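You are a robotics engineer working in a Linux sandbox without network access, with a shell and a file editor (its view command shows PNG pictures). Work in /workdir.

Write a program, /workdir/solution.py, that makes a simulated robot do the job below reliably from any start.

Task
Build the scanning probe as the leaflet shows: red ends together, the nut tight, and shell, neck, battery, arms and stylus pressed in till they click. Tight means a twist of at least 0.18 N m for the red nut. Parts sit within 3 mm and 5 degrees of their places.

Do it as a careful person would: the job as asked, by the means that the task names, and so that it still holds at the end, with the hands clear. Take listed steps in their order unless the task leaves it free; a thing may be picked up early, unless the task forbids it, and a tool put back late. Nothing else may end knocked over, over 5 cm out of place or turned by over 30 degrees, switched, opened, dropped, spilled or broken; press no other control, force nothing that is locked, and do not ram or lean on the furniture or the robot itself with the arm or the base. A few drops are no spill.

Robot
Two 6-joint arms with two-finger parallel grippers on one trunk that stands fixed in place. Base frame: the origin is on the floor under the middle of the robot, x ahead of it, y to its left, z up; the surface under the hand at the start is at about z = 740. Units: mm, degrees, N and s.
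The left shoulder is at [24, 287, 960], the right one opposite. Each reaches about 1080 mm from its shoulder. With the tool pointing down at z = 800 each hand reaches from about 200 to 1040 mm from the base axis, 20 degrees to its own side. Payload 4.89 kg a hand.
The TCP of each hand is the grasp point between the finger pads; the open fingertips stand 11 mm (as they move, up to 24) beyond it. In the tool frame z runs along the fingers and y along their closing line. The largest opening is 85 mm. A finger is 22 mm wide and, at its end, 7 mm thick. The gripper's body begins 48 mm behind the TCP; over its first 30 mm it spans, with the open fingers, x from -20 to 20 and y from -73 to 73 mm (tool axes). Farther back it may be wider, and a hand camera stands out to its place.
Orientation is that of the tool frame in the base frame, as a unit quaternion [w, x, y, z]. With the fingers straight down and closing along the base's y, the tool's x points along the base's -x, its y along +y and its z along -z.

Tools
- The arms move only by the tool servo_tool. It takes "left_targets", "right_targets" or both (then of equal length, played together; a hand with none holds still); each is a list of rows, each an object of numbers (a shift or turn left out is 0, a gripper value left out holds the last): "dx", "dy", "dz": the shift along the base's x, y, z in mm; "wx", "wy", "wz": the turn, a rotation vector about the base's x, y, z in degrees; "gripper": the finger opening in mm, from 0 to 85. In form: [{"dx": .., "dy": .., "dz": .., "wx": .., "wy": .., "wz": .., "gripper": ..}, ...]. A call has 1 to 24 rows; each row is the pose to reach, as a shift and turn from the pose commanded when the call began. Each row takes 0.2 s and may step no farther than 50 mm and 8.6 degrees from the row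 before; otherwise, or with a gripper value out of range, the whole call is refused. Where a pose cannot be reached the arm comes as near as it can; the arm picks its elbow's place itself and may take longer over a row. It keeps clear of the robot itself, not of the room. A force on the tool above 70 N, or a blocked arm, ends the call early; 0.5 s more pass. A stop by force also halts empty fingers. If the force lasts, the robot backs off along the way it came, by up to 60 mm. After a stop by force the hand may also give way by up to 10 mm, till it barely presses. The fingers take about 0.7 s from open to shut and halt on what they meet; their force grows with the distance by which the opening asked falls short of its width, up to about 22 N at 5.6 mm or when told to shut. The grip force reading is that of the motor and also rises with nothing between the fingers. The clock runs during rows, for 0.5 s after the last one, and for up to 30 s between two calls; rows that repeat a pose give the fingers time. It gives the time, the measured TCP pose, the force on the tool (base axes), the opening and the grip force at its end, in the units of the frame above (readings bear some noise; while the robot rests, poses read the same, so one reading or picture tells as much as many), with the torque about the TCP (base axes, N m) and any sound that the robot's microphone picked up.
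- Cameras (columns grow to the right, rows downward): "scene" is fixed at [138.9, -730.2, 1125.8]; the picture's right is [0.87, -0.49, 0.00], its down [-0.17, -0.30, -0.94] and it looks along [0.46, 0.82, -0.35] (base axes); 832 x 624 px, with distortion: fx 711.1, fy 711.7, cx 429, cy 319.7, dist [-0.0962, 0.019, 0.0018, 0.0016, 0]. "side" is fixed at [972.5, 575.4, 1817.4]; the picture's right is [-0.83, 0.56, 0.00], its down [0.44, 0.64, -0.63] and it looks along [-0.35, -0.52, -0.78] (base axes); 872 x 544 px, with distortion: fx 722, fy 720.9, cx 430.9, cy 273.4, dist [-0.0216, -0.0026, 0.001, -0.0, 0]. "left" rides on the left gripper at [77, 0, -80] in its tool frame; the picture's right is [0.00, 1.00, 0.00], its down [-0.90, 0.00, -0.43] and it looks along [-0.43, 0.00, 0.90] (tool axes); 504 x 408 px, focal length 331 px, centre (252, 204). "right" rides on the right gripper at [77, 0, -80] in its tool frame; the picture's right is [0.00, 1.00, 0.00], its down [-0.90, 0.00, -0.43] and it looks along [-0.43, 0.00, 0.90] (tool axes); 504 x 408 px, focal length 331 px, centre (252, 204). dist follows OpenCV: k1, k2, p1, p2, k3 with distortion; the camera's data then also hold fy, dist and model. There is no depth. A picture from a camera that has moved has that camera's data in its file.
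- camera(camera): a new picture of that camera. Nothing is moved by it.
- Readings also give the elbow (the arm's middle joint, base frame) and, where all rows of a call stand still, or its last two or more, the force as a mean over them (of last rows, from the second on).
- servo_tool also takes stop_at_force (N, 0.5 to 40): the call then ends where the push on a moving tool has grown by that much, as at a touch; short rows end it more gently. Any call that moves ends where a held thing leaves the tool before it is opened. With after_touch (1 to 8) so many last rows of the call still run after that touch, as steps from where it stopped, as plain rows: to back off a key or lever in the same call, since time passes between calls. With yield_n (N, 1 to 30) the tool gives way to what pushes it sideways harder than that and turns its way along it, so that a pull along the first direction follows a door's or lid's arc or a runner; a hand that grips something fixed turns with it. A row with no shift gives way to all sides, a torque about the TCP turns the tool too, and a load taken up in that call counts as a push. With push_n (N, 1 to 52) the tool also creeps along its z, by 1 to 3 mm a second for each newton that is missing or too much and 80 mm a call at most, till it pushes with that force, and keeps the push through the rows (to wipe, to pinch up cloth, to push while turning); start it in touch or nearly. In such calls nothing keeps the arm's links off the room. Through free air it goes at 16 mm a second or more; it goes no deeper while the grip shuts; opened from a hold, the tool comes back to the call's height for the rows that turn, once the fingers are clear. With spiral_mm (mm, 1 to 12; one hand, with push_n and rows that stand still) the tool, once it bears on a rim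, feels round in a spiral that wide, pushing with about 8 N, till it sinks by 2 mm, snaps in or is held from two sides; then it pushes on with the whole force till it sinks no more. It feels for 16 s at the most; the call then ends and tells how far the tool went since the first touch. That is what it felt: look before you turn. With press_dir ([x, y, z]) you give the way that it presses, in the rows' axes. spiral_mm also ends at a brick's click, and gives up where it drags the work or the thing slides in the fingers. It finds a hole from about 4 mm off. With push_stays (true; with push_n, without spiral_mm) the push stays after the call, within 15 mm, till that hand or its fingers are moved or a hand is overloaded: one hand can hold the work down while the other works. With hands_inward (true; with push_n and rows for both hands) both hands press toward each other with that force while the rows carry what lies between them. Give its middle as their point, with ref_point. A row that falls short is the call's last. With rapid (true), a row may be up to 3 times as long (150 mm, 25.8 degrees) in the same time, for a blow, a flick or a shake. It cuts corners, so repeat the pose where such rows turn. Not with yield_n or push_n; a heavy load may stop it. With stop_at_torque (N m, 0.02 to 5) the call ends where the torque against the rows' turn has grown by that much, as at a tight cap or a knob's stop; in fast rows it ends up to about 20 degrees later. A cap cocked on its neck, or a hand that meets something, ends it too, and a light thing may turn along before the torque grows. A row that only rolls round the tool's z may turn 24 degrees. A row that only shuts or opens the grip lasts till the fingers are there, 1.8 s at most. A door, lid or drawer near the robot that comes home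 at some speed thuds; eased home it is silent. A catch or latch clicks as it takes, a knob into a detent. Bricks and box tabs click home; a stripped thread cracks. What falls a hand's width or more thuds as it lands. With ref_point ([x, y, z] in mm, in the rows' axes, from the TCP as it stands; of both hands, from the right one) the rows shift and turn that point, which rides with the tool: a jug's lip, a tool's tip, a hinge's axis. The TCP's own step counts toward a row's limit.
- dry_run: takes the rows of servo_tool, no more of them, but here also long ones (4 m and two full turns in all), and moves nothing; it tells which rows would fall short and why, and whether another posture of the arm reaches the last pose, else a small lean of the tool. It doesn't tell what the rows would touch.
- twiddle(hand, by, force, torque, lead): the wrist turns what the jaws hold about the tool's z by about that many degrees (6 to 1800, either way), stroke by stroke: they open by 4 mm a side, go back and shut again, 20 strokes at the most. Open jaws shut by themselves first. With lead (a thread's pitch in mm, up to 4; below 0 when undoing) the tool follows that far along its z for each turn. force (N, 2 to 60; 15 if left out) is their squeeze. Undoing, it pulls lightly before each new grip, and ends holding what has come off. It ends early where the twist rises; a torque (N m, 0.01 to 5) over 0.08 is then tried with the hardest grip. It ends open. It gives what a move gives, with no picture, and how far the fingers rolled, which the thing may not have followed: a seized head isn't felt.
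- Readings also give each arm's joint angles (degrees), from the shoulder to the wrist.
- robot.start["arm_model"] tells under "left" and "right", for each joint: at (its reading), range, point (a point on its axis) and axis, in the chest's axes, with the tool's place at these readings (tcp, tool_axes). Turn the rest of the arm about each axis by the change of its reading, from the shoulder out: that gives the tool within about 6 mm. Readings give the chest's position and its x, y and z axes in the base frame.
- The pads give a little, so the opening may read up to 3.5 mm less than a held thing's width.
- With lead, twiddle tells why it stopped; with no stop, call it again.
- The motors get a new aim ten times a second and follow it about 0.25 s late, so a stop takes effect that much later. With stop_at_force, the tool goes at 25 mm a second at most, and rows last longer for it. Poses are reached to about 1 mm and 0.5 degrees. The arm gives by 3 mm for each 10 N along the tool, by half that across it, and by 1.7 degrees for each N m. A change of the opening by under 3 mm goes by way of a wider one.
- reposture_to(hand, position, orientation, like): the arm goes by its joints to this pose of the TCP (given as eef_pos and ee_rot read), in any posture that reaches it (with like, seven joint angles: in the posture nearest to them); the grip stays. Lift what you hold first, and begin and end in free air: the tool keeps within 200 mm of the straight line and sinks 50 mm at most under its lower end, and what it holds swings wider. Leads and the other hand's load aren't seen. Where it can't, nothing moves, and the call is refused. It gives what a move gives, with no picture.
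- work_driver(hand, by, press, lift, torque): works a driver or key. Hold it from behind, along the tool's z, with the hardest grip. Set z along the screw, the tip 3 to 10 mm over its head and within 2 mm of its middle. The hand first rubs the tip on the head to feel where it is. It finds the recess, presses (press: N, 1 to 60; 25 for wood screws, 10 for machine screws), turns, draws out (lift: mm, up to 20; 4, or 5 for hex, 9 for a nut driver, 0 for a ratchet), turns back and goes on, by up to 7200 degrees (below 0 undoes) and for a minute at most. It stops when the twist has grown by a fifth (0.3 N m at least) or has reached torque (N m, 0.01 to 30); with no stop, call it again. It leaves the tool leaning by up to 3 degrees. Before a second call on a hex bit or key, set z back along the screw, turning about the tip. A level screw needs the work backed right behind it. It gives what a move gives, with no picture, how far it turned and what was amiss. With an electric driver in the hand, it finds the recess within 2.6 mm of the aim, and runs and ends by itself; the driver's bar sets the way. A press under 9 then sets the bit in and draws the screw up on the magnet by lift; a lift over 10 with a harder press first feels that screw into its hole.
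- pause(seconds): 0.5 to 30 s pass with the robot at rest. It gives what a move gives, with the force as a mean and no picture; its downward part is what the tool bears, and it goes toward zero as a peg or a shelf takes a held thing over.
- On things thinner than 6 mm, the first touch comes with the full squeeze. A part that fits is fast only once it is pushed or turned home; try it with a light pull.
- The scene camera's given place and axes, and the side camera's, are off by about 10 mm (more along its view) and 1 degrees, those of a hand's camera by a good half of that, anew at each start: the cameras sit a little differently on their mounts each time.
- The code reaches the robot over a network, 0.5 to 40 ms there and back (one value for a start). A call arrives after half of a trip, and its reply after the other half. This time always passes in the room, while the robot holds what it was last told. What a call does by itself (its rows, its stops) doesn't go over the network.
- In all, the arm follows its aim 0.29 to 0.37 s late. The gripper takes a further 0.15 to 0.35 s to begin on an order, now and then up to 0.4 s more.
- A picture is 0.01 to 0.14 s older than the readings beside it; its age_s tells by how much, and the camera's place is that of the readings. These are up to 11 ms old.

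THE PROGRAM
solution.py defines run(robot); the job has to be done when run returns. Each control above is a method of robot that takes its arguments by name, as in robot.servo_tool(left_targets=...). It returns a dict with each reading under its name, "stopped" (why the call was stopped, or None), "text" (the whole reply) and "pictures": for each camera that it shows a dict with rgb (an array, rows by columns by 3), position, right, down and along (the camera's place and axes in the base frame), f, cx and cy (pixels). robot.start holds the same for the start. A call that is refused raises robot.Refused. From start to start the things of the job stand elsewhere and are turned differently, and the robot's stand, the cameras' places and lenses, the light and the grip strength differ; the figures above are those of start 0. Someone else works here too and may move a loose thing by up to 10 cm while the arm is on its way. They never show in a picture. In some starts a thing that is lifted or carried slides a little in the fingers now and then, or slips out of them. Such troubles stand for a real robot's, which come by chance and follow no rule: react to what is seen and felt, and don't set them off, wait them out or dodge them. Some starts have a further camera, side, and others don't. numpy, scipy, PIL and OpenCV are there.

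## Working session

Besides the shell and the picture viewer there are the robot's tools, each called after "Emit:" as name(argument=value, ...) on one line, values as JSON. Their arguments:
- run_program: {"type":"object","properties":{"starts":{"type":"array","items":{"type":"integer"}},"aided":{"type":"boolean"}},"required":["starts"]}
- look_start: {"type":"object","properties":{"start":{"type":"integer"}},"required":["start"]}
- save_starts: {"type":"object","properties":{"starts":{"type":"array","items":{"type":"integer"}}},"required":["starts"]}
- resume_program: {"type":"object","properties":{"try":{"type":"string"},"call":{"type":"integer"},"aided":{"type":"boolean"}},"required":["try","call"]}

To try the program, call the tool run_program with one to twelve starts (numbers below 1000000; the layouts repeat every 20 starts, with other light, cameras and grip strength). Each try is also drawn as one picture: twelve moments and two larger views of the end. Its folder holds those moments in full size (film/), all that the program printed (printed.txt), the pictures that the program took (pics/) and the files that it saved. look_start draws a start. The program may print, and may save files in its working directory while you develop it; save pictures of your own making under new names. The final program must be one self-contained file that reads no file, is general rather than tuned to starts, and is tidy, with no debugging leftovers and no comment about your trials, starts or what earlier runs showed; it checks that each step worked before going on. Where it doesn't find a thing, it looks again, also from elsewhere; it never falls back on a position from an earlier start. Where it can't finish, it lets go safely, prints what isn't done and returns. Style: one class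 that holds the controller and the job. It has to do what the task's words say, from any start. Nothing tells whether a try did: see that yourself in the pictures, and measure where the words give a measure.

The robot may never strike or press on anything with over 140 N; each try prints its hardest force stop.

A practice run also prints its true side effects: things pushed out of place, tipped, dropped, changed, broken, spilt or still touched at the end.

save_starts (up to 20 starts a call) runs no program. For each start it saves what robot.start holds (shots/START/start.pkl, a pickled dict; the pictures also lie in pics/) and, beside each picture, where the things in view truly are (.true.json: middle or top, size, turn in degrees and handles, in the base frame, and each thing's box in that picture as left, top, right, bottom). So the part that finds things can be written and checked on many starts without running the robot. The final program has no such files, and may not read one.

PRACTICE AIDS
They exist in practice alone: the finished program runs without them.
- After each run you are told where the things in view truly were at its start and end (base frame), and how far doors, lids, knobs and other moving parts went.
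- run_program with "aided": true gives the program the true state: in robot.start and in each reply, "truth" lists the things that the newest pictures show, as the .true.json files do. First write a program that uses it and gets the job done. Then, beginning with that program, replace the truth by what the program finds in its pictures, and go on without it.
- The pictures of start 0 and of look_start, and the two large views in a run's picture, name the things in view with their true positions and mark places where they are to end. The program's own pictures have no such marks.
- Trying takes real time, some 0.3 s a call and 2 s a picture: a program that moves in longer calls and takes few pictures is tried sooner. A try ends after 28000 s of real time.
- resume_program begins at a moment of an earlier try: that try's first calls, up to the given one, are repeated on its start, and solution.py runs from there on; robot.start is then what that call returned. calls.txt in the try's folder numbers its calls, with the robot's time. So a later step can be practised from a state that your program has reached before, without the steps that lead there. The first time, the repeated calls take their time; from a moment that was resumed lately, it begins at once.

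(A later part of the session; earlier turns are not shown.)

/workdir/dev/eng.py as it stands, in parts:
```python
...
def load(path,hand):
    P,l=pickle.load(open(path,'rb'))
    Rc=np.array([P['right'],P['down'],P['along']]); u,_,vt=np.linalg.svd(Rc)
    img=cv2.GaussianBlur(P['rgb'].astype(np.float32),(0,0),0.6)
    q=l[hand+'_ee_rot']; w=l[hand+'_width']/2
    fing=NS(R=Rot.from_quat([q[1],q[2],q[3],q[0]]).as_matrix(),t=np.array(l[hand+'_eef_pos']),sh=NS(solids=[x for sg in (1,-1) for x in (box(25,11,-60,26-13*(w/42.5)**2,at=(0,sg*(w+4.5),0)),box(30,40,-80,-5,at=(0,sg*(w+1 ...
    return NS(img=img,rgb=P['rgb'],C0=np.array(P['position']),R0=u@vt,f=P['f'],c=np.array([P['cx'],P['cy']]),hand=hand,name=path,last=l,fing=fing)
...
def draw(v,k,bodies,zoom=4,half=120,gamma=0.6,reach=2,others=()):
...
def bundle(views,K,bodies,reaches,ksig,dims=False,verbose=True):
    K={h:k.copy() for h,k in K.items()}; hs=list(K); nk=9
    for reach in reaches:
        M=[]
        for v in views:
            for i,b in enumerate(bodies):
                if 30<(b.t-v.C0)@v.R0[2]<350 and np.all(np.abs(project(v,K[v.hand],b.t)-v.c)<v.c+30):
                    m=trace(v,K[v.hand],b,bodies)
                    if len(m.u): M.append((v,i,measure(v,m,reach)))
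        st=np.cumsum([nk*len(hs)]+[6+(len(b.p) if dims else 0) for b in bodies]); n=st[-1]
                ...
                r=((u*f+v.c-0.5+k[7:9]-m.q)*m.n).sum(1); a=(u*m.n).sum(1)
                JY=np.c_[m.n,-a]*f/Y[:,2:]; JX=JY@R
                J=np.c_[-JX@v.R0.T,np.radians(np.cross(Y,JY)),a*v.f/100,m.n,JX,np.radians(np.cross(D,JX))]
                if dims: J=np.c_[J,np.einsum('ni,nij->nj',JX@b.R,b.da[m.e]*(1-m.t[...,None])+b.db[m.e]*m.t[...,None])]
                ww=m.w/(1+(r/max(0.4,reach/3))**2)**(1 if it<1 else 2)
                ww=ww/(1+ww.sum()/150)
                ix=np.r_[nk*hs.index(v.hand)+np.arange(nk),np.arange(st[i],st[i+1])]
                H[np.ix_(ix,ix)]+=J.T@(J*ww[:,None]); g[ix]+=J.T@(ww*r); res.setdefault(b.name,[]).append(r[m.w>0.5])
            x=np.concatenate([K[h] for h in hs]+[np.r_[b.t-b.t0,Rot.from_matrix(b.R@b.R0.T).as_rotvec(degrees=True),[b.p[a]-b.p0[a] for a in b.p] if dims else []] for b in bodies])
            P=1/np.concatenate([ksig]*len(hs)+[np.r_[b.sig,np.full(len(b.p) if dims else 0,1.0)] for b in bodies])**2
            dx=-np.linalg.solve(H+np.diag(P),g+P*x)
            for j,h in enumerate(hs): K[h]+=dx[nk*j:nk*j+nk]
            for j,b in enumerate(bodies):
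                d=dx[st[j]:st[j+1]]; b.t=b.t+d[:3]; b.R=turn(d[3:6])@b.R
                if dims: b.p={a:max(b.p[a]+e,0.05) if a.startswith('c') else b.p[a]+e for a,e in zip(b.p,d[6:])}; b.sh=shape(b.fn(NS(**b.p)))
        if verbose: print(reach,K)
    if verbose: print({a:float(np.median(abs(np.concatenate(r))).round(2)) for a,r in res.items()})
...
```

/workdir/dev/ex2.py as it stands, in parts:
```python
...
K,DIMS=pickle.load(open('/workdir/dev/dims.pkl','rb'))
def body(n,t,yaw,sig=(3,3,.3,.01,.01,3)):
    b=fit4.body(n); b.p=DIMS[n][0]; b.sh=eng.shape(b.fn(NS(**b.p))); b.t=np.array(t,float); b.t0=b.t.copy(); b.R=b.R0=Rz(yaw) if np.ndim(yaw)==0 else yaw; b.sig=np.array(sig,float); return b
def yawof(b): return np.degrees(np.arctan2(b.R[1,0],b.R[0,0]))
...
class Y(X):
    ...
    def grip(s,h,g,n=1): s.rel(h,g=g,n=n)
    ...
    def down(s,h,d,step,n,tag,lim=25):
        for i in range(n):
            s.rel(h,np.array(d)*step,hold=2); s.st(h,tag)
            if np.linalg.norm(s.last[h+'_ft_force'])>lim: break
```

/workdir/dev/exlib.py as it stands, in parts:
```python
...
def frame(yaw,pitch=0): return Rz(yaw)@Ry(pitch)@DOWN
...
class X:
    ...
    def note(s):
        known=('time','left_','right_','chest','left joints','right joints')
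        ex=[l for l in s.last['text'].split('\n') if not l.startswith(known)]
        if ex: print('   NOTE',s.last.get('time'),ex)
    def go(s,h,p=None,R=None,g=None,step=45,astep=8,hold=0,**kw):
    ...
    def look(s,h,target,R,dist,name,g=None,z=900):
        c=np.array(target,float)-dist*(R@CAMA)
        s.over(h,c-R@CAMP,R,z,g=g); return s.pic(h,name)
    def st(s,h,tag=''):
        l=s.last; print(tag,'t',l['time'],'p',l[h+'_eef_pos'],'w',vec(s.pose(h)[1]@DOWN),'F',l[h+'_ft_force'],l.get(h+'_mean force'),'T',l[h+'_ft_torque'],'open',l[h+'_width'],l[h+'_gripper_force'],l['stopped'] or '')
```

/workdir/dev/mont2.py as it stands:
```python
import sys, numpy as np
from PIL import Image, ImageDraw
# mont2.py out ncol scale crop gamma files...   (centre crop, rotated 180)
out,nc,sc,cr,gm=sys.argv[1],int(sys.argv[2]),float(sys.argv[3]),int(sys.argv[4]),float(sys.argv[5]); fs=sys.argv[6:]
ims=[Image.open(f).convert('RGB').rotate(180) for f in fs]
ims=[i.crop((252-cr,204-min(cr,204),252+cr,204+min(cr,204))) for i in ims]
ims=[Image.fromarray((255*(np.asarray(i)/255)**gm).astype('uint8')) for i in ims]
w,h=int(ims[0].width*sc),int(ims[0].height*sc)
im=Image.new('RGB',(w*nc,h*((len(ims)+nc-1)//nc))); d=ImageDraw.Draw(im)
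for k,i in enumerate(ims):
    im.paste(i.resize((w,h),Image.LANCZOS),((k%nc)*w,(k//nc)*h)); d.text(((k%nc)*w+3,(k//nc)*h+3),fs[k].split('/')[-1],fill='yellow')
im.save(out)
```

Emit:
run_program(starts=[0])

```text
start 0: the program ran to its end; ended at 187 s after 141 calls; force stops 0; side effects: sc shell is still touched; picture: runs/005_start0/film.png
truly, at the start (base frame, mm): scanner base middle [513.0, -147.0, 755.0], turned -105.0 degrees; laser module middle [684.0, 84.0, 755.0], turned 137.0 degrees; camera module middle [753.0, -20.0, 755.0], turned -173.0 degrees; circuit board middle [540.0, 202.0, 759.0], turned -90.0 degrees; target hub middle [435.0, -341.0, 751.0], turned 171.0 degrees; scanner shell middle [400.0, 189.0, 765.0], turned -120.0 degrees; scanner neck middle [547.0, 110.0, 790.0], turned 60.0 degrees; grey battery middle [585.0, 15.0, 753.0], turned 10.0 degrees; red nut middle [633.0, -66.0, 748.0], turned -150.0 degrees; probe stylus middle [534.0, -336.0, 764.0], turned -90.0 degrees; target arm middle [652.0, -155.0, 763.0], turned -90.0 degrees; target arm middle [652.0, -205.0, 763.0], turned -90.0 degrees; target arm middle [652.0, -256.0, 763.0], turned -90.0 degrees; target arm middle [652.0, -306.0, 763.0], turned -90.0 degrees; module carton middle [850.0, -470.0, 770.0], turned -95.0 degrees; scanner leaflet middle [916.0, -57.0, 873.0], turned -95.0 degrees
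truly, at the end (base frame, mm): scanner base middle [419.0, -20.0, 755.0], turned -90.0 degrees; laser module middle [419.0, 18.0, 778.0], turned 19.0 degrees; camera module middle [419.0, -60.0, 780.0], turned -180.0 degrees; circuit board middle [421.0, -10.0, 776.0], turned -94.0 degrees; target hub middle [435.0, -341.0, 751.0], turned 171.0 degrees; scanner shell middle [419.0, -22.0, 784.0], turned -90.0 degrees; scanner neck middle [547.0, 110.0, 790.0], turned 60.0 degrees; grey battery middle [585.0, 15.0, 753.0], turned 10.0 degrees; red nut middle [633.0, -66.0, 748.0], turned -150.0 degrees; probe stylus middle [534.0, -336.0, 764.0], turned -90.0 degrees; target arm middle [652.0, -155.0, 763.0], turned -90.0 degrees; target arm middle [652.0, -205.0, 763.0], turned -90.0 degrees; target arm middle [652.0, -256.0, 763.0], turned -90.0 degrees; target arm middle [652.0, -306.0, 763.0], turned -90.0 degrees; module carton middle [850.0, -470.0, 770.0], turned -95.0 degrees
l changed by as much as was asked; the commanded pose now lies on the row's line, as far along as the tool got"]
down t 167.3 p [418.4, -14.8, 794.7] w [ -0.13  -0.13 -90.16] F [1.0, -1.3, -0.2] None T [-0.02, -0.02, -0.02] open 56.0 21.9 stopped in row 3 (left hand): the force on the tool changed by as much as was asked; the commanded pose now lies on the row's line, as far along as the tool got
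rest t 168.5 p [418.3, -14.9, 795.0] w [  0.13  -0.13 -90.16] F [-0.4, 0.2, 0.9] [0.5, -0.16, 0.73] T [-0.12, 0.04, -0.03] open 56.0 22.0 
press t 170.0 p [418.3, -14.9, 794.8] w [ -0.13  -0.25 -90.16] F [-0.4, 0.6, 2.8] [-0.12, 0.93, 2.2] T [-0.2, 0.07, 0.0] open 56.0 21.4 
press t 171.3 p [418.5, -14.9, 794.5] w [ -0.13  -0.25 -90.32] F [-0.4, 0.1, 5.6] [0.14, 1.26, 4.57] T [-0.21, 0.08, -0.06] open 56.0 21.4 
press t 172.6 p [418.4, -14.9, 794.5] w [ -0.    -0.51 -90.32] F [1.4, 0.0, 7.8] [1.43, 0.4, 7.18] T [-0.27, 0.0, -0.11] open 56.0 22.2 
press t 173.8 p [418.4, -14.9, 794.4] w [  0.13  -0.38 -90.4 ] F [0.8, 0.7, 7.7] [1.32, 0.3, 6.97] T [-0.22, 0.0, -0.12] open 56.0 22.0 
press t 175.1 p [418.5, -14.9, 794.3] w [  0.13  -0.51 -90.49] F [1.7, 0.5, 9.4] [1.09, 0.56, 9.54] T [-0.19, 0.02, -0.11] open 56.0 22.0 
press t 176.3 p [419.0, -14.7, 792.7] w [ -0.    -0.25 -90.4 ] F [2.7, 0.7, 9.1] [1.87, 1.09, 8.92] T [-0.14, 0.1, -0.09] open 56.0 21.2 
press t 177.6 p [419.0, -14.7, 792.7] w [ -0.    -0.25 -90.32] F [0.7, -0.1, 12.2] [0.75, 0.92, 11.47] T [-0.13, 0.09, -0.06] open 56.0 21.9 
press t 178.9 p [419.1, -14.7, 792.7] w [  0.13  -0.25 -90.32] F [0.6, 1.4, 14.2] [0.05, 1.61, 14.46] T [-0.11, 0.11, -0.06] open 56.0 21.6 
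press t 180.2 p [419.1, -14.8, 792.7] w [  0.13  -0.25 -90.32] F [1.2, 1.1, 16.1] [-0.43, 1.53, 16.66] T [-0.08, 0.14, -0.05] open 56.0 22.3 
press t 181.4 p [419.2, -14.9, 792.6] w [  0.13  -0.13 -90.32] F [-0.9, 1.9, 18.7] [-1.12, 2.28, 18.83] T [-0.01, 0.02, -0.02] open 56.0 21.7 
press t 182.7 p [419.2, -15.0, 792.3] w [  0.13   0.13 -90.32] F [-2.2, 2.9, 21.7] [-1.79, 2.8, 20.92] T [0.02, 0.05, -0.01] open 56.0 21.6 
press t 184.0 p [419.3, -15.1, 791.9] w [  0.13   0.13 -90.32] F [-1.6, 3.0, 21.7] [-2.28, 2.89, 20.82] T [0.07, 0.07, -0.02] open 56.0 21.7 
press t 185.2 p [419.2, -15.0, 790.7] w [  0.13   0.13 -90.32] F [-1.8, 3.1, 20.7] [-1.62, 2.22, 21.03] T [0.05, 0.01, 0.01] open 56.0 22.1 
press t 186.5 p [419.4, -15.5, 789.6] w [  0.13   0.13 -90.32] F [-1.1, 2.6, 21.6] [-1.89, 2.52, 21.37] T [0.1, 0.08, -0.03] open 56.0 22.1
```

```bash
cd /workdir/runs/005_start0; cut -c1-190 printed.txt | head -60; python3 ../../dev/mont2.py /tmp/m2.png 4 1 204 0.6 board_above.png board_in.png laser_above.png laser_in.png cam_above.png cam_in.png mods.png shell_above.png
```

```text
at t 14.8 p [512.9, -148.0, 762.6] w [ 0.12  0.   75.05] F [-0.1, 0.2, -0.4] None T [0.02, 0.0, 0.0] open 72.6 0.1 
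gripped t 17.8 p [512.7, -148.0, 762.6] w [ 0.12  0.   75.05] F [0.1, -0.4, 0.2] [-0.34, -0.31, 0.57] T [0.09, 0.07, -0.07] open 55.9 22.1 
lifted t 19.4 p [512.2, -147.1, 792.0] w [ 0.12 -0.12 74.56] F [-0.1, 1.3, -3.3] [-0.26, 0.03, -3.67] T [-0.03, 0.02, -0.03] open 55.9 22.0 
   NOTE 24.4 ["stopped in row 1 (right hand): the force on the tool changed by as much as was asked; the commanded pose now lies on the row's line, as far along as the tool got"]
set t 24.4 p [419.6, -20.3, 762.6] w [ 0.25  0.   90.08] F [1.0, -1.1, -2.8] None T [0.04, 0.02, -0.01] open 55.9 21.8 stopped in row 1 (right hand): the force on the tool changed by as much
fit base [421.98 -15.98 740.  ] [ 0. -0. -0.] -90.24
fit base [419.69 -13.17 739.33] [0. 0. 0.] -90.47
at t 54.1 p [539.2, 200.2, 781.0] w [ 0.    0.   -0.34] F [0.6, -0.4, 0.4] None T [0.0, -0.02, 0.01] open 19.5 0.1 
gripped t 56.6 p [539.5, 201.2, 780.9] w [ 0.    0.   -0.34] F [-0.3, 1.1, 0.1] [0.2, 1.19, 0.03] T [0.02, 0.06, 0.03] open 4.1 18.4 
lifted t 58.3 p [538.8, 200.8, 809.8] w [0.   0.   0.11] F [-0.4, 0.4, -1.0] [-0.14, -0.28, -0.03] T [-0.01, 0.02, -0.01] open 4.1 18.2 
board above, aim [419.69 -13.17 797.88] t 66.1 p [419.5, -13.1, 809.7] w [ 0.11  0.   -0.34] F [-1.0, 0.0, 0.0] None T [0.03, -0.01, 0.02] open 4.1 18.6 
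   NOTE 67.9 ["stopped in row 5 (left hand): the force on the tool changed by as much as was asked; the commanded pose now lies on the row's line, as far along as the tool got"]
down t 67.9 p [419.7, -12.8, 806.0] w [ 0.23 -0.11 -0.34] F [-1.0, 1.0, -0.4] None T [0.04, 0.01, 0.01] open 4.1 18.2 stopped in row 5 (left hand): the force on the tool changed by as much a
rest t 69.1 p [419.6, -12.5, 806.1] w [-0.11  0.23 -0.69] F [0.1, 1.1, -0.4] [0.1, 0.91, -0.05] T [0.05, -0.02, 0.05] open 4.1 19.0 
at t 84.1 p [683.4, 84.5, 776.0] w [ 0.11 -0.11  0.23] F [0.7, -0.1, 0.2] None T [0.0, 0.03, -0.01] open 37.9 0.1 
gripped t 86.7 p [683.4, 84.5, 776.0] w [ 0.11 -0.11  0.23] F [0.3, 0.7, 0.2] [0.23, 0.11, -0.07] T [0.01, -0.02, 0.04] open 22.1 21.6 
lifted t 88.3 p [683.1, 83.7, 806.1] w [-0.23  0.46  0.23] F [-0.1, -0.1, -0.7] [-0.3, 0.11, -0.36] T [-0.02, -0.03, 0.0] open 22.1 21.7 
laser above, aim [420.04  29.83 796.75] t 97.3 p [420.3, 30.2, 806.6] w [ -0.38   0.13 -90.65] F [0.2, 0.4, -0.5] None T [0.0, -0.02, 0.01] open 22.1 21.8 
   NOTE 98.7 ["stopped in row 3 (left hand): the force on the tool changed by as much as was asked; the commanded pose now lies on the row's line, as far along as the tool got"]
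down t 98.7 p [420.2, 30.1, 804.8] w [ -0.38   0.13 -90.65] F [0.5, -0.1, 0.4] None T [0.0, -0.02, 0.0] open 22.1 21.1 stopped in row 3 (left hand): the force on the tool changed by as much 
rest t 99.9 p [420.2, 30.1, 804.8] w [ -0.38   0.13 -90.65] F [1.0, 0.4, 0.4] [0.3, -0.27, 0.14] T [-0.05, 0.0, 0.03] open 22.1 22.4 
at t 115.1 p [751.9, -21.2, 775.0] w [  0.13  -0.25 -83.11] F [-0.2, -0.3, 0.8] None T [0.03, -0.04, -0.02] open 46.1 0.0 
gripped t 117.7 p [751.9, -21.2, 775.1] w [  0.    -0.13 -83.11] F [-0.1, 0.2, -0.2] [0.48, -0.04, 0.24] T [0.01, 0.01, -0.01] open 30.0 21.4 
lifted t 119.5 p [752.5, -20.4, 805.4] w [ -0.13   0.25 -82.71] F [-0.5, -0.1, -1.4] [-0.17, -0.1, -0.62] T [0.03, 0.0, -0.04] open 30.0 21.7 
cam above, aim [419.34 -55.67 796.24] t 127.7 p [419.0, -55.1, 806.9] w [ -0.13  -0.25 -90.65] F [-0.8, -0.6, -0.3] None T [0.02, 0.01, 0.0] open 30.0 21.4 
   NOTE 129.3 ["stopped in row 4 (left hand): the force on the tool changed by as much as was asked; the commanded pose now lies on the row's line, as far along as the tool got"]
down t 129.3 p [419.0, -55.1, 804.2] w [ -0.    -0.13 -90.65] F [0.2, -1.0, 0.9] None T [-0.02, -0.02, -0.03] open 30.0 21.6 stopped in row 4 (left hand): the force on the tool changed by as
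rest t 130.5 p [419.0, -55.1, 804.2] w [ -0.13  -0.13 -90.49] F [0.1, 0.5, -0.3] [0.1, 0.24, -0.23] T [0.01, -0.01, 0.0] open 30.0 21.5 
fit base [417.89 -14.21 739.93] [-0.  0. -0.] -90.21
at t 148.8 p [403.6, 195.2, 774.5] w [  -0.14   -0.   -119.9 ] F [-0.5, 0.1, 0.2] None T [-0.05, 0.01, 0.0] open 72.0 0.1 
gripped t 151.9 p [403.6, 195.3, 774.7] w [  -0.     -0.14 -119.9 ] F [-0.2, -0.7, 0.5] [0.07, 0.14, 0.93] T [0.07, -0.03, -0.01] open 56.0 21.2 
lifted t 153.6 p [403.0, 195.3, 804.1] w [  -0.     -0.14 -119.9 ] F [0.4, 0.4, -1.9] [0.35, 0.14, -0.9] T [0.0, -0.01, -0.03] open 56.0 21.6 
shell above, aim [417.89 -14.21 790.46] t 161.2 p [416.8, -14.0, 832.7] w [ -0.13  -0.13 -90.65] F [-0.4, -0.1, -1.0] None T [-0.02, 0.01, 0.01] open 56.0 21.6 
   NOTE 167.3 ["stopped in row 3 (left hand): the force on the tool changed by as much as was asked; the commanded pose now lies on the row's line, as far along as the tool got"]
down t 167.3 p [418.4, -14.8, 794.7] w [ -0.13  -0.13 -90.16] F [1.0, -1.3, -0.2] None T [-0.02, -0.02, -0.02] open 56.0 21.9 stopped in row 3 (left hand): the force on the tool changed by a
rest t 168.5 p [418.3, -14.9, 795.0] w [  0.13  -0.13 -90.16] F [-0.4, 0.2, 0.9] [0.5, -0.16, 0.73] T [-0.12, 0.04, -0.03] open 56.0 22.0 
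press t 170.0 p [418.3, -14.9, 794.8] w [ -0.13  -0.25 -90.16] F [-0.4, 0.6, 2.8] [-0.12, 0.93, 2.2] T [-0.2, 0.07, 0.0] open 56.0 21.4 
press t 171.3 p [418.5, -14.9, 794.5] w [ -0.13  -0.25 -90.32] F [-0.4, 0.1, 5.6] [0.14, 1.26, 4.57] T [-0.21, 0.08, -0.06] open 56.0 21.4 
press t 172.6 p [418.4, -14.9, 794.5] w [ -0.    -0.51 -90.32] F [1.4, 0.0, 7.8] [1.43, 0.4, 7.18] T [-0.27, 0.0, -0.11] open 56.0 22.2 
press t 173.8 p [418.4, -14.9, 794.4] w [  0.13  -0.38 -90.4 ] F [0.8, 0.7, 7.7] [1.32, 0.3, 6.97] T [-0.22, 0.0, -0.12] open 56.0 22.0 
press t 175.1 p [418.5, -14.9, 794.3] w [  0.13  -0.51 -90.49] F [1.7, 0.5, 9.4] [1.09, 0.56, 9.54] T [-0.19, 0.02, -0.11] open 56.0 22.0 
press t 176.3 p [419.0, -14.7, 792.7] w [ -0.    -0.25 -90.4 ] F [2.7, 0.7, 9.1] [1.87, 1.09, 8.92] T [-0.14, 0.1, -0.09] open 56.0 21.2 
press t 177.6 p [419.0, -14.7, 792.7] w [ -0.    -0.25 -90.32] F [0.7, -0.1, 12.2] [0.75, 0.92, 11.47] T [-0.13, 0.09, -0.06] open 56.0 21.9 
press t 178.9 p [419.1, -14.7, 792.7] w [  0.13  -0.25 -90.32] F [0.6, 1.4, 14.2] [0.05, 1.61, 14.46] T [-0.11, 0.11, -0.06] open 56.0 21.6 
press t 180.2 p [419.1, -14.8, 792.7] w [  0.13  -0.25 -90.32] F [1.2, 1.1, 16.1] [-0.43, 1.53, 16.66] T [-0.08, 0.14, -0.05] open 56.0 22.3 
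press t 181.4 p [419.2, -14.9, 792.6] w [  0.13  -0.13 -90.32] F [-0.9, 1.9, 18.7] [-1.12, 2.28, 18.83] T [-0.01, 0.02, -0.02] open 56.0 21.7 
press t 182.7 p [419.2, -15.0, 792.3] w [  0.13   0.13 -90.32] F [-2.2, 2.9, 21.7] [-1.79, 2.8, 20.92] T [0.02, 0.05, -0.01] open 56.0 21.6 
press t 184.0 p [419.3, -15.1, 791.9] w [  0.13   0.13 -90.32] F [-1.6, 3.0, 21.7] [-2.28, 2.89, 20.82] T [0.07, 0.07, -0.02] open 56.0 21.7 
press t 185.2 p [419.2, -15.0, 790.7] w [  0.13   0.13 -90.32] F [-1.8, 3.1, 20.7] [-1.62, 2.22, 21.03] T [0.05, 0.01, 0.01] open 56.0 22.1 
press t 186.5 p [419.4, -15.5, 789.6] w [  0.13   0.13 -90.32] F [-1.1, 2.6, 21.6] [-1.89, 2.52, 21.37] T [0.1, 0.08, -0.03] open 56.0 22.1 
```

View /tmp/m2.png

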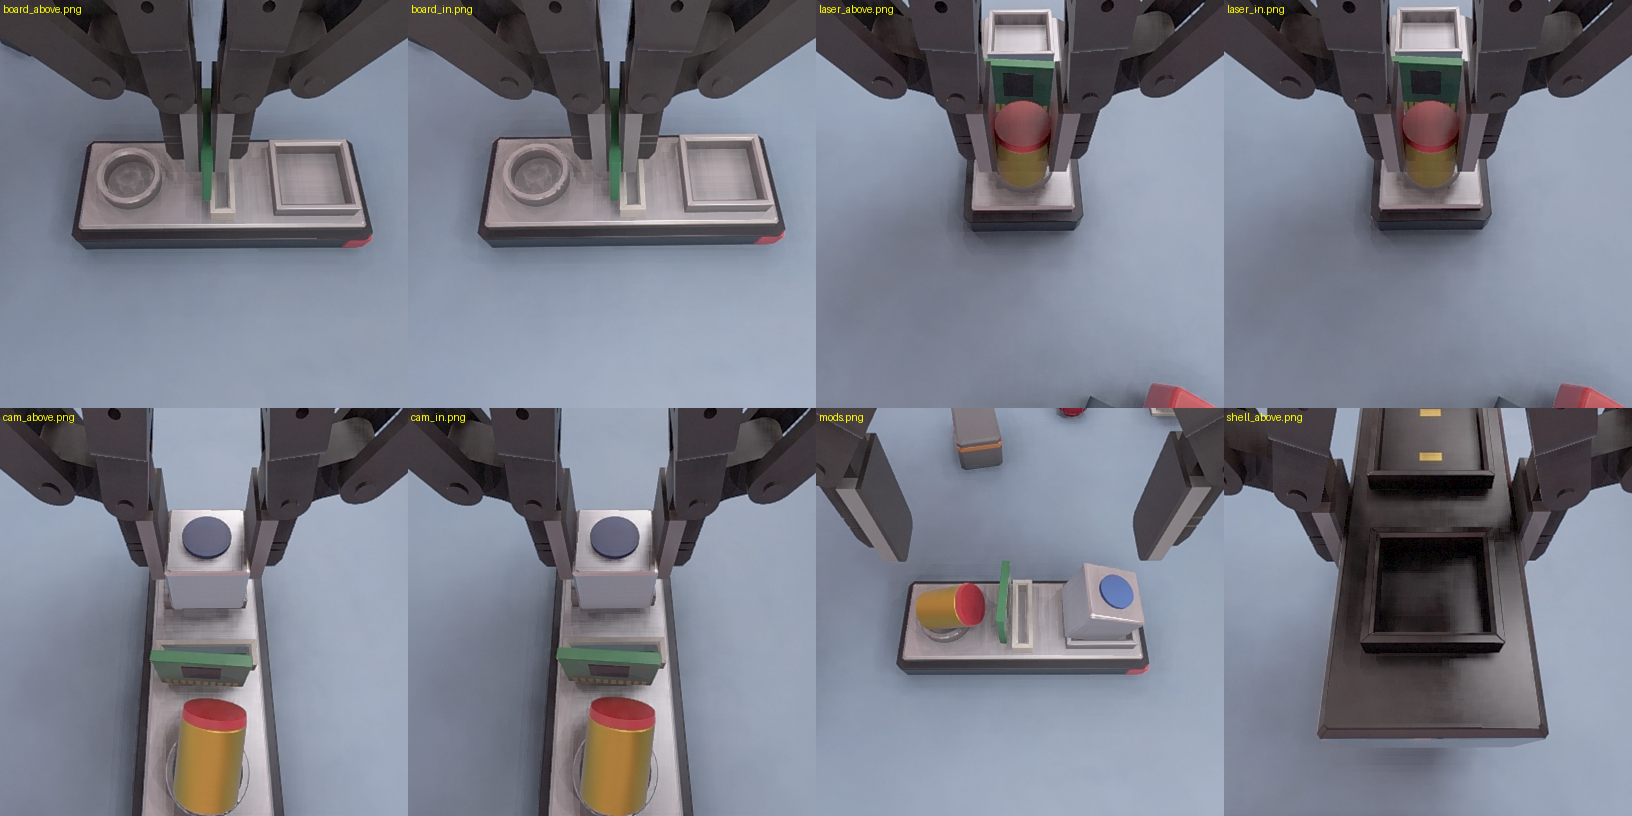

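```bash
cd /workdir/runs; python3 -c "
import cv2,numpy as np
for h in ('left','right'):
  ims=[cv2.imread(f'{r}/pics/000_{h}.png').astype(float) for r in ('002_start0','003_start0','004_start0','005_start0')]+[cv2.imread(f'../shots/0/pics/000_{h}.png').astype(float)]
  print(h,[np.abs(i-ims[0]).mean().round(2) for i in ims]); print([open(f'{r}/pics/000_{h}.json').read()[:120] for r in ('002_start0','005_start0')])
"; cd ../dev; python3 -c "
from ex2 import *
vs=[eng.load('../runs/005_start0/b%d.pkl'%i,'right') for i in (0,1)]
for y in (-20,-14):
  for v in vs:
    b=body('base',[419.5,y,740],-90); eng.bundle([v],K,[b],(6,3,2,2),np.full(9,1e-3),verbose=False); print(b.t,yawof(b))
b=body('base',[419.5,-20,740],-90)
import cv2
cv2.imwrite('/tmp/m.png',np.hstack([eng.draw(v,K['right'],[b],2,170) for v in vs])[...,::-1])
print(K)
"
```

```text
left [np.float64(0.0), np.float64(0.0), np.float64(0.0), np.float64(0.0), np.float64(0.0)]
['{"position": [523.0, 136.3, 1075.5], "right": [0.0019, 1.0, -0.0005], "down": [0.903, -0.0014, 0.4296], "along": [0.4296', '{"position": [523.0, 136.3, 1075.5], "right": [0.0019, 1.0, -0.0005], "down": [0.903, -0.0014, 0.4296], "along": [0.4296']
right [np.float64(0.0), np.float64(0.0), np.float64(0.0), np.float64(0.0), np.float64(0.0)]
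['{"position": [524.9, -311.4, 1089.4], "right": [0.0018, 1.0, -0.0001], "down": [0.9031, -0.0016, 0.4294], "along": [0.42', '{"position": [524.9, -311.4, 1089.4], "right": [0.0018, 1.0, -0.0001], "down": [0.9031, -0.0016, 0.4294], "along": [0.42']
[421.92 -15.97 739.97] -90.1807850746126
[414.63 -18.04 739.87] -89.97682236818636
[421.99 -10.54 739.92] -90.2118529470683
[416.12 -11.33 739.73] -90.51494375230791
{'left': array([  0.79,   4.41, -10.  ,  -0.37,  -0.21,  -0.21,   0.  ,  -0.  ,   0.  ]), 'right': array([-0.97, -1.73, -8.78,  0.06,  0.84,  0.1 ,  0.  , -0.  , -0.  ])}
```

View /tmp/m.png

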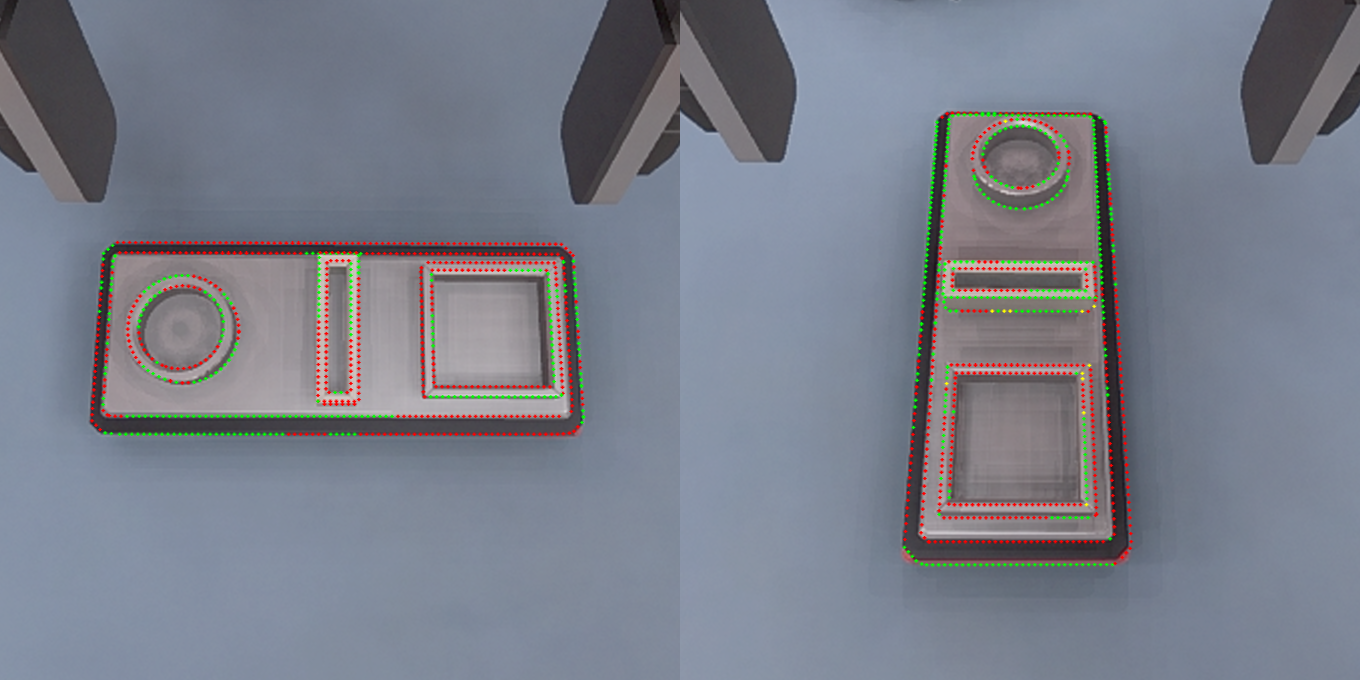

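```bash
cd /workdir; python3 - <<'E'
s=open('dev/eng.py').read()
s=s.replace("K={h:k.copy() for h,k in K.items()}; hs=list(K); nk=9","K0={h:k*(ksig<0.01) for h,k in K.items()}; K={h:k.copy() for h,k in K.items()}; hs=list(K); nk=9").replace("x=np.concatenate([K[h] for h in hs]","x=np.concatenate([K[h]-K0[h] for h in hs]")
open('dev/eng.py','w').write(s)
s=open('dev/exlib.py').read()
s=s.replace("if ex: print(","ex=[l for l in ex if 'changed by as much' not in l]\n        if ex: print(").replace("l['stopped'] or '')","'STOP' if l['stopped'] else '')")
open('dev/exlib.py','w').write(s)
E
cat >> solution.py <<'E'
    x.grip(L,75); x.go(L,p+[0,0,60]); x.grip(L,0)
    x.go(L,[p[0],p[1],828]); x.down(L,[0,0,-1],2,16,'push',45); x.go(L,p+[0,0,80])
    x.look(L,[420,-20,780],frame(0,-20),200,'shell_on',g=85,z=860)
E
```

```text
(no output)
```

Emit:
run_program(starts=[0])

```text
start 0: the program ran to its end; ended at 217 s after 162 calls; force stops 0; side effects: none; picture: runs/006_start0/film.png
truly, at the start (base frame, mm): scanner base middle [513.0, -147.0, 755.0], turned -105.0 degrees; laser module middle [684.0, 84.0, 755.0], turned 137.0 degrees; camera module middle [753.0, -20.0, 755.0], turned -173.0 degrees; circuit board middle [540.0, 202.0, 759.0], turned -90.0 degrees; target hub middle [435.0, -341.0, 751.0], turned 171.0 degrees; scanner shell middle [400.0, 189.0, 765.0], turned -120.0 degrees; scanner neck middle [547.0, 110.0, 790.0], turned 60.0 degrees; grey battery middle [585.0, 15.0, 753.0], turned 10.0 degrees; red nut middle [633.0, -66.0, 748.0], turned -150.0 degrees; probe stylus middle [534.0, -336.0, 764.0], turned -90.0 degrees; target arm middle [652.0, -155.0, 763.0], turned -90.0 degrees; target arm middle [652.0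, -205.0, 763.0], turned -90.0 degrees; target arm middle [652.0, -256.0, 763.0], turned -90.0 degrees; target arm middle [652.0, -306.0, 763.0], turned -90.0 degrees; module carton middle [850.0, -470.0, 770.0], turned -95.0 degrees; scanner leaflet middle [916.0, -57.0, 873.0], turned -95.0 degrees
truly, at the end (base frame, mm): scanner base middle [420.0, -20.0, 755.0], turned -90.0 degrees; laser module middle [420.0, 22.0, 776.0], turned 47.0 degrees; camera module middle [420.0, -62.0, 776.0], turned 180.0 degrees; circuit board middle [420.0, -21.0, 777.0], turned -90.0 degrees; target hub middle [435.0, -341.0, 751.0], turned 171.0 degrees; scanner shell middle [420.0, -28.0, 782.0], turned -90.0 degrees; scanner neck middle [547.0, 110.0, 790.0], turned 60.0 degrees; grey battery middle [585.0, 15.0, 753.0], turned 10.0 degrees; red nut middle [633.0, -66.0, 748.0], turned -150.0 degrees; probe stylus middle [534.0, -336.0, 764.0], turned -90.0 degrees; target arm middle [652.0, -155.0, 763.0], turned -90.0 degrees; target arm middle [652.0, -205.0, 763.0], turned -90.0 degrees; target arm middle [652.0, -256.0, 763.0], turned -90.0 degrees; target arm middle [652.0, -306.0, 763.0], turned -90.0 degrees; module carton middle [850.0, -470.0, 770.0], turned -95.0 degrees
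.99, 17.08] T [0.09, 0.26, 0.03] open 56.0 21.5 
press t 185.7 p [420.1, -20.9, 791.1] w [  0.13   0.   -89.84] F [-3.9, 3.2, 20.6] [-3.51, 3.34, 19.46] T [0.11, 0.16, 0.0] open 56.0 21.8 
press t 186.9 p [420.2, -20.9, 791.1] w [  0.13   0.   -89.84] F [-3.4, 4.3, 20.4] [-3.48, 3.6, 19.75] T [0.07, 0.19, -0.01] open 56.0 21.5 
press t 188.2 p [420.0, -20.9, 790.2] w [  0.13  -0.13 -89.84] F [-3.4, 4.0, 20.2] [-3.66, 3.22, 21.08] T [0.06, 0.15, -0.03] open 56.0 21.6 
press t 189.4 p [420.4, -21.3, 789.1] w [  0.13  -0.13 -89.84] F [-3.9, 3.3, 21.1] [-4.25, 3.67, 21.11] T [0.05, 0.13, -0.02] open 56.0 21.2 
press t 190.7 p [420.3, -21.3, 788.0] w [  0.13  -0.13 -89.84] F [-2.9, 4.4, 22.5] [-3.66, 3.13, 21.11] T [0.06, 0.13, -0.03] open 56.0 21.6 
press t 192.0 p [420.2, -21.5, 787.1] w [  0.13  -0.13 -89.84] F [-4.5, 3.4, 19.8] [-4.01, 3.28, 20.61] T [0.04, 0.14, -0.03] open 56.0 21.9 
press t 193.2 p [420.1, -21.6, 786.3] w [  0.13  -0.13 -89.84] F [-4.0, 2.9, 21.3] [-4.16, 3.33, 21.22] T [0.05, 0.09, 0.03] open 56.0 21.8 
   SHORT left [419.87 -20.82 850.46] [419.3 -20.2 841.5] [37.2, 22.9, 0.0, 110.2, 133.3, 90.1, -52.7]
push t 200.9 p [420.0, -20.5, 829.0] w [  0.13  -0.25 -89.84] F [-1.1, 0.8, 6.4] [-1.42, 1.26, 7.25] T [0.0, 0.01, -0.04] open 0.3 12.5 
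push t 202.1 p [420.0, -20.5, 829.0] w [  0.13  -0.38 -89.92] F [-2.4, 2.5, 13.5] [-2.05, 2.13, 12.43] T [-0.06, 0.02, 0.0] open 0.3 11.7 
push t 203.4 p [420.1, -20.5, 828.9] w [  0.    -0.51 -89.92] F [-4.1, 3.1, 17.6] [-3.1, 3.68, 17.37] T [-0.04, 0.09, -0.02] open 0.3 12.2 
push t 204.7 p [420.1, -20.5, 828.8] w [  0.    -0.51 -89.92] F [-4.0, 5.1, 23.0] [-3.9, 4.46, 21.87] T [-0.07, 0.09, -0.01] open 0.3 12.2 
push t 205.9 p [420.2, -20.5, 828.8] w [ -0.13  -0.38 -89.92] F [-7.9, 7.0, 28.7] [-7.15, 7.14, 27.33] T [-0.04, 0.2, -0.04] open 0.3 12.1 
push t 207.2 p [420.1, -20.5, 828.7] w [  0.    -0.64 -89.84] F [-5.5, 5.6, 29.4] [-5.87, 6.82, 29.76] T [-0.09, 0.15, -0.05] open 0.3 11.7 
push t 208.4 p [420.1, -20.5, 828.7] w [  0.    -0.76 -89.84] F [-7.3, 7.0, 34.0] [-7.01, 7.9, 34.34] T [-0.12, 0.15, -0.05] open 0.3 11.7 
push t 209.7 p [420.2, -20.5, 828.6] w [ -0.13  -0.76 -90.  ] F [-8.3, 7.6, 38.9] [-7.76, 8.7, 39.69] T [-0.16, 0.18, -0.06] open 0.3 12.4 
push t 211.0 p [420.2, -20.5, 828.6] w [ -0.13  -0.89 -90.  ] F [-8.5, 9.2, 44.4] [-8.44, 9.94, 44.08] T [-0.16, 0.2, -0.08] open 0.3 12.2 
   SHORT left [419.87 -20.82 870.46] [420.1 -20.2 850.6] [37.2, 22.1, 0.0, 109.7, 132.0, 90.1, -52.7]
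```

```bash
cd /workdir/runs/006_start0; grep -v -E '^(at|gripped|lifted|push)' printed.txt | cut -c1-170 | head -34; tail -3 calls.txt; grep -n -i -E "click|sound" printed.txt; python3 ../../dev/mont2.py /tmp/m2.png 4 1 204 0.6 board_in.png laser_in.png mods.png shell_on.png
```

```text
set t 24.7 p [420.4, -20.2, 763.1] w [ 0.13  0.13 89.84] F [0.6, -0.3, -2.8] None T [-0.01, -0.01, 0.01] open 56.1 22.1 STOP
fit base [420.02 -20.36 739.99] [ 0. -0. -0.] -90.07
fit base [419.97 -20.31 740.07] [ 0. -0. -0.] -90.03
board above, aim [419.97 -20.31 797.88] t 66.1 p [420.1, -20.1, 809.6] w [ 0.   -0.23  0.11] F [0.5, 0.1, -0.1] None T [-0.01, 0.01, 0.0] open 4.3 18.2 
down t 68.7 p [419.8, -20.9, 798.3] w [ 0.   -0.23  0.11] F [1.3, 0.3, 0.1] None T [-0.01, -0.05, 0.02] open 4.3 17.8 STOP
rest t 70.0 p [419.8, -20.9, 798.3] w [ 0.   -0.23  0.11] F [0.8, 0.1, 0.6] [0.34, 0.0, 0.28] T [-0.04, -0.02, 0.01] open 4.3 18.3 
laser above, aim [419.99  22.69 796.75] t 98.4 p [419.9, 22.5, 806.5] w [  0.13   0.25 -89.84] F [0.0, 0.1, -0.8] None T [0.01, 0.0, 0.0] open 22.3 22.0 
down t 100.5 p [420.5, 22.7, 797.0] w [ -0.25  -0.25 -89.84] F [-1.0, 0.2, 1.3] None T [0.05, -0.05, -0.03] open 22.3 22.1 STOP
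rest t 101.8 p [420.5, 22.7, 797.0] w [ -0.25  -0.25 -89.84] F [0.0, 0.5, -0.7] [0.03, 0.18, 0.14] T [0.01, 0.01, 0.01] open 22.3 21.2 
cam above, aim [419.95 -62.81 796.24] t 129.8 p [419.3, -63.2, 806.9] w [  0.13  -0.13 -90.16] F [0.1, -0.3, 0.0] None T [0.04, -0.02, 0.0] open 30.0 21.9 
down t 132.2 p [420.1, -62.2, 796.5] w [  0.13  -0.13 -90.16] F [0.7, 0.5, -0.4] None T [-0.02, -0.01, 0.0] open 30.0 21.5 STOP
rest t 133.4 p [420.1, -62.2, 796.5] w [  0.13  -0.13 -90.16] F [0.3, 0.1, -0.2] [0.34, -0.23, 0.4] T [-0.02, 0.02, -0.02] open 30.0 21.9 
fit base [419.87 -20.82 740.24] [ 0. -0. -0.] -89.96
shell above, aim [419.87 -20.82 790.46] t 167.8 p [419.2, -20.6, 833.4] w [  0.13   0.38 -90.32] F [-0.7, 0.6, -1.0] None T [-0.01, -0.02, 0.01] open 56.0 22.0 
   NOTE 174.1 ['heard: snap']
down t 174.1 p [420.0, -20.9, 791.3] w [  0.13   0.13 -89.84] F [0.4, 0.3, 0.2] None T [0.07, 0.11, -0.01] open 56.0 22.0 STOP
rest t 175.3 p [420.0, -20.9, 791.3] w [  0.13   0.13 -89.84] F [-0.1, 0.9, 0.6] [0.35, -0.26, 0.09] T [0.1, 0.15, 0.0] open 56.0 22.1 
press t 176.8 p [420.1, -20.9, 791.3] w [  0.13   0.25 -89.84] F [0.1, 0.3, 2.7] [0.46, -0.26, 1.56] T [0.1, 0.18, -0.01] open 56.0 21.6 
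press t 178.1 p [420.1, -20.9, 791.3] w [  0.13   0.25 -89.84] F [0.6, -0.6, 3.5] [-0.12, 0.33, 2.71] T [0.07, 0.18, 0.0] open 56.0 22.0 
press t 179.3 p [420.2, -20.9, 791.3] w [  0.     0.25 -89.84] F [-0.1, 1.7, 7.6] [-0.32, 1.21, 7.42] T [0.09, 0.23, -0.04] open 56.0 21.9 
press t 180.6 p [420.2, -20.9, 791.3] w [  0.     0.25 -89.84] F [-0.8, 0.9, 8.1] [-0.33, 1.56, 7.53] T [0.1, 0.29, 0.05] open 56.0 21.6 
press t 181.9 p [420.2, -20.9, 791.2] w [  0.     0.25 -89.84] F [-1.3, 0.9, 10.2] [-1.44, 1.68, 10.44] T [0.15, 0.25, -0.01] open 56.0 21.9 
press t 183.1 p [420.2, -20.9, 791.2] w [  0.     0.13 -89.84] F [-1.8, 2.9, 15.0] [-2.57, 2.44, 14.82] T [0.13, 0.24, -0.01] open 56.0 22.3 
press t 184.4 p [420.1, -20.9, 791.1] w [  0.13   0.13 -89.84] F [-3.6, 2.8, 18.4] [-2.96, 2.99, 17.08] T [0.09, 0.26, 0.03] open 56.0 21.5 
press t 185.7 p [420.1, -20.9, 791.1] w [  0.13   0.   -89.84] F [-3.9, 3.2, 20.6] [-3.51, 3.34, 19.46] T [0.11, 0.16, 0.0] open 56.0 21.8 
press t 186.9 p [420.2, -20.9, 791.1] w [  0.13   0.   -89.84] F [-3.4, 4.3, 20.4] [-3.48, 3.6, 19.75] T [0.07, 0.19, -0.01] open 56.0 21.5 
press t 188.2 p [420.0, -20.9, 790.2] w [  0.13  -0.13 -89.84] F [-3.4, 4.0, 20.2] [-3.66, 3.22, 21.08] T [0.06, 0.15, -0.03] open 56.0 21.6 
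press t 189.4 p [420.4, -21.3, 789.1] w [  0.13  -0.13 -89.84] F [-3.9, 3.3, 21.1] [-4.25, 3.67, 21.11] T [0.05, 0.13, -0.02] open 56.0 21.2 
press t 190.7 p [420.3, -21.3, 788.0] w [  0.13  -0.13 -89.84] F [-2.9, 4.4, 22.5] [-3.66, 3.13, 21.11] T [0.06, 0.13, -0.03] open 56.0 21.6 
press t 192.0 p [420.2, -21.5, 787.1] w [  0.13  -0.13 -89.84] F [-4.5, 3.4, 19.8] [-4.01, 3.28, 20.61] T [0.04, 0.14, -0.03] open 56.0 21.9 
press t 193.2 p [420.1, -21.6, 786.3] w [  0.13  -0.13 -89.84] F [-4.0, 2.9, 21.3] [-4.16, 3.33, 21.22] T [0.05, 0.09, 0.03] open 56.0 21.8 
   SHORT left [419.87 -20.82 850.46] [419.3 -20.2 841.5] [37.2, 22.9, 0.0, 110.2, 133.3, 90.1, -52.7]
   SHORT left [419.87 -20.82 870.46] [420.1 -20.2 850.6] [37.2, 22.1, 0.0, 109.7, 132.0, 90.1, -52.7]
160 216.2 s servo_tool
161 217.4 s servo_tool
162 217.4 s camera
```

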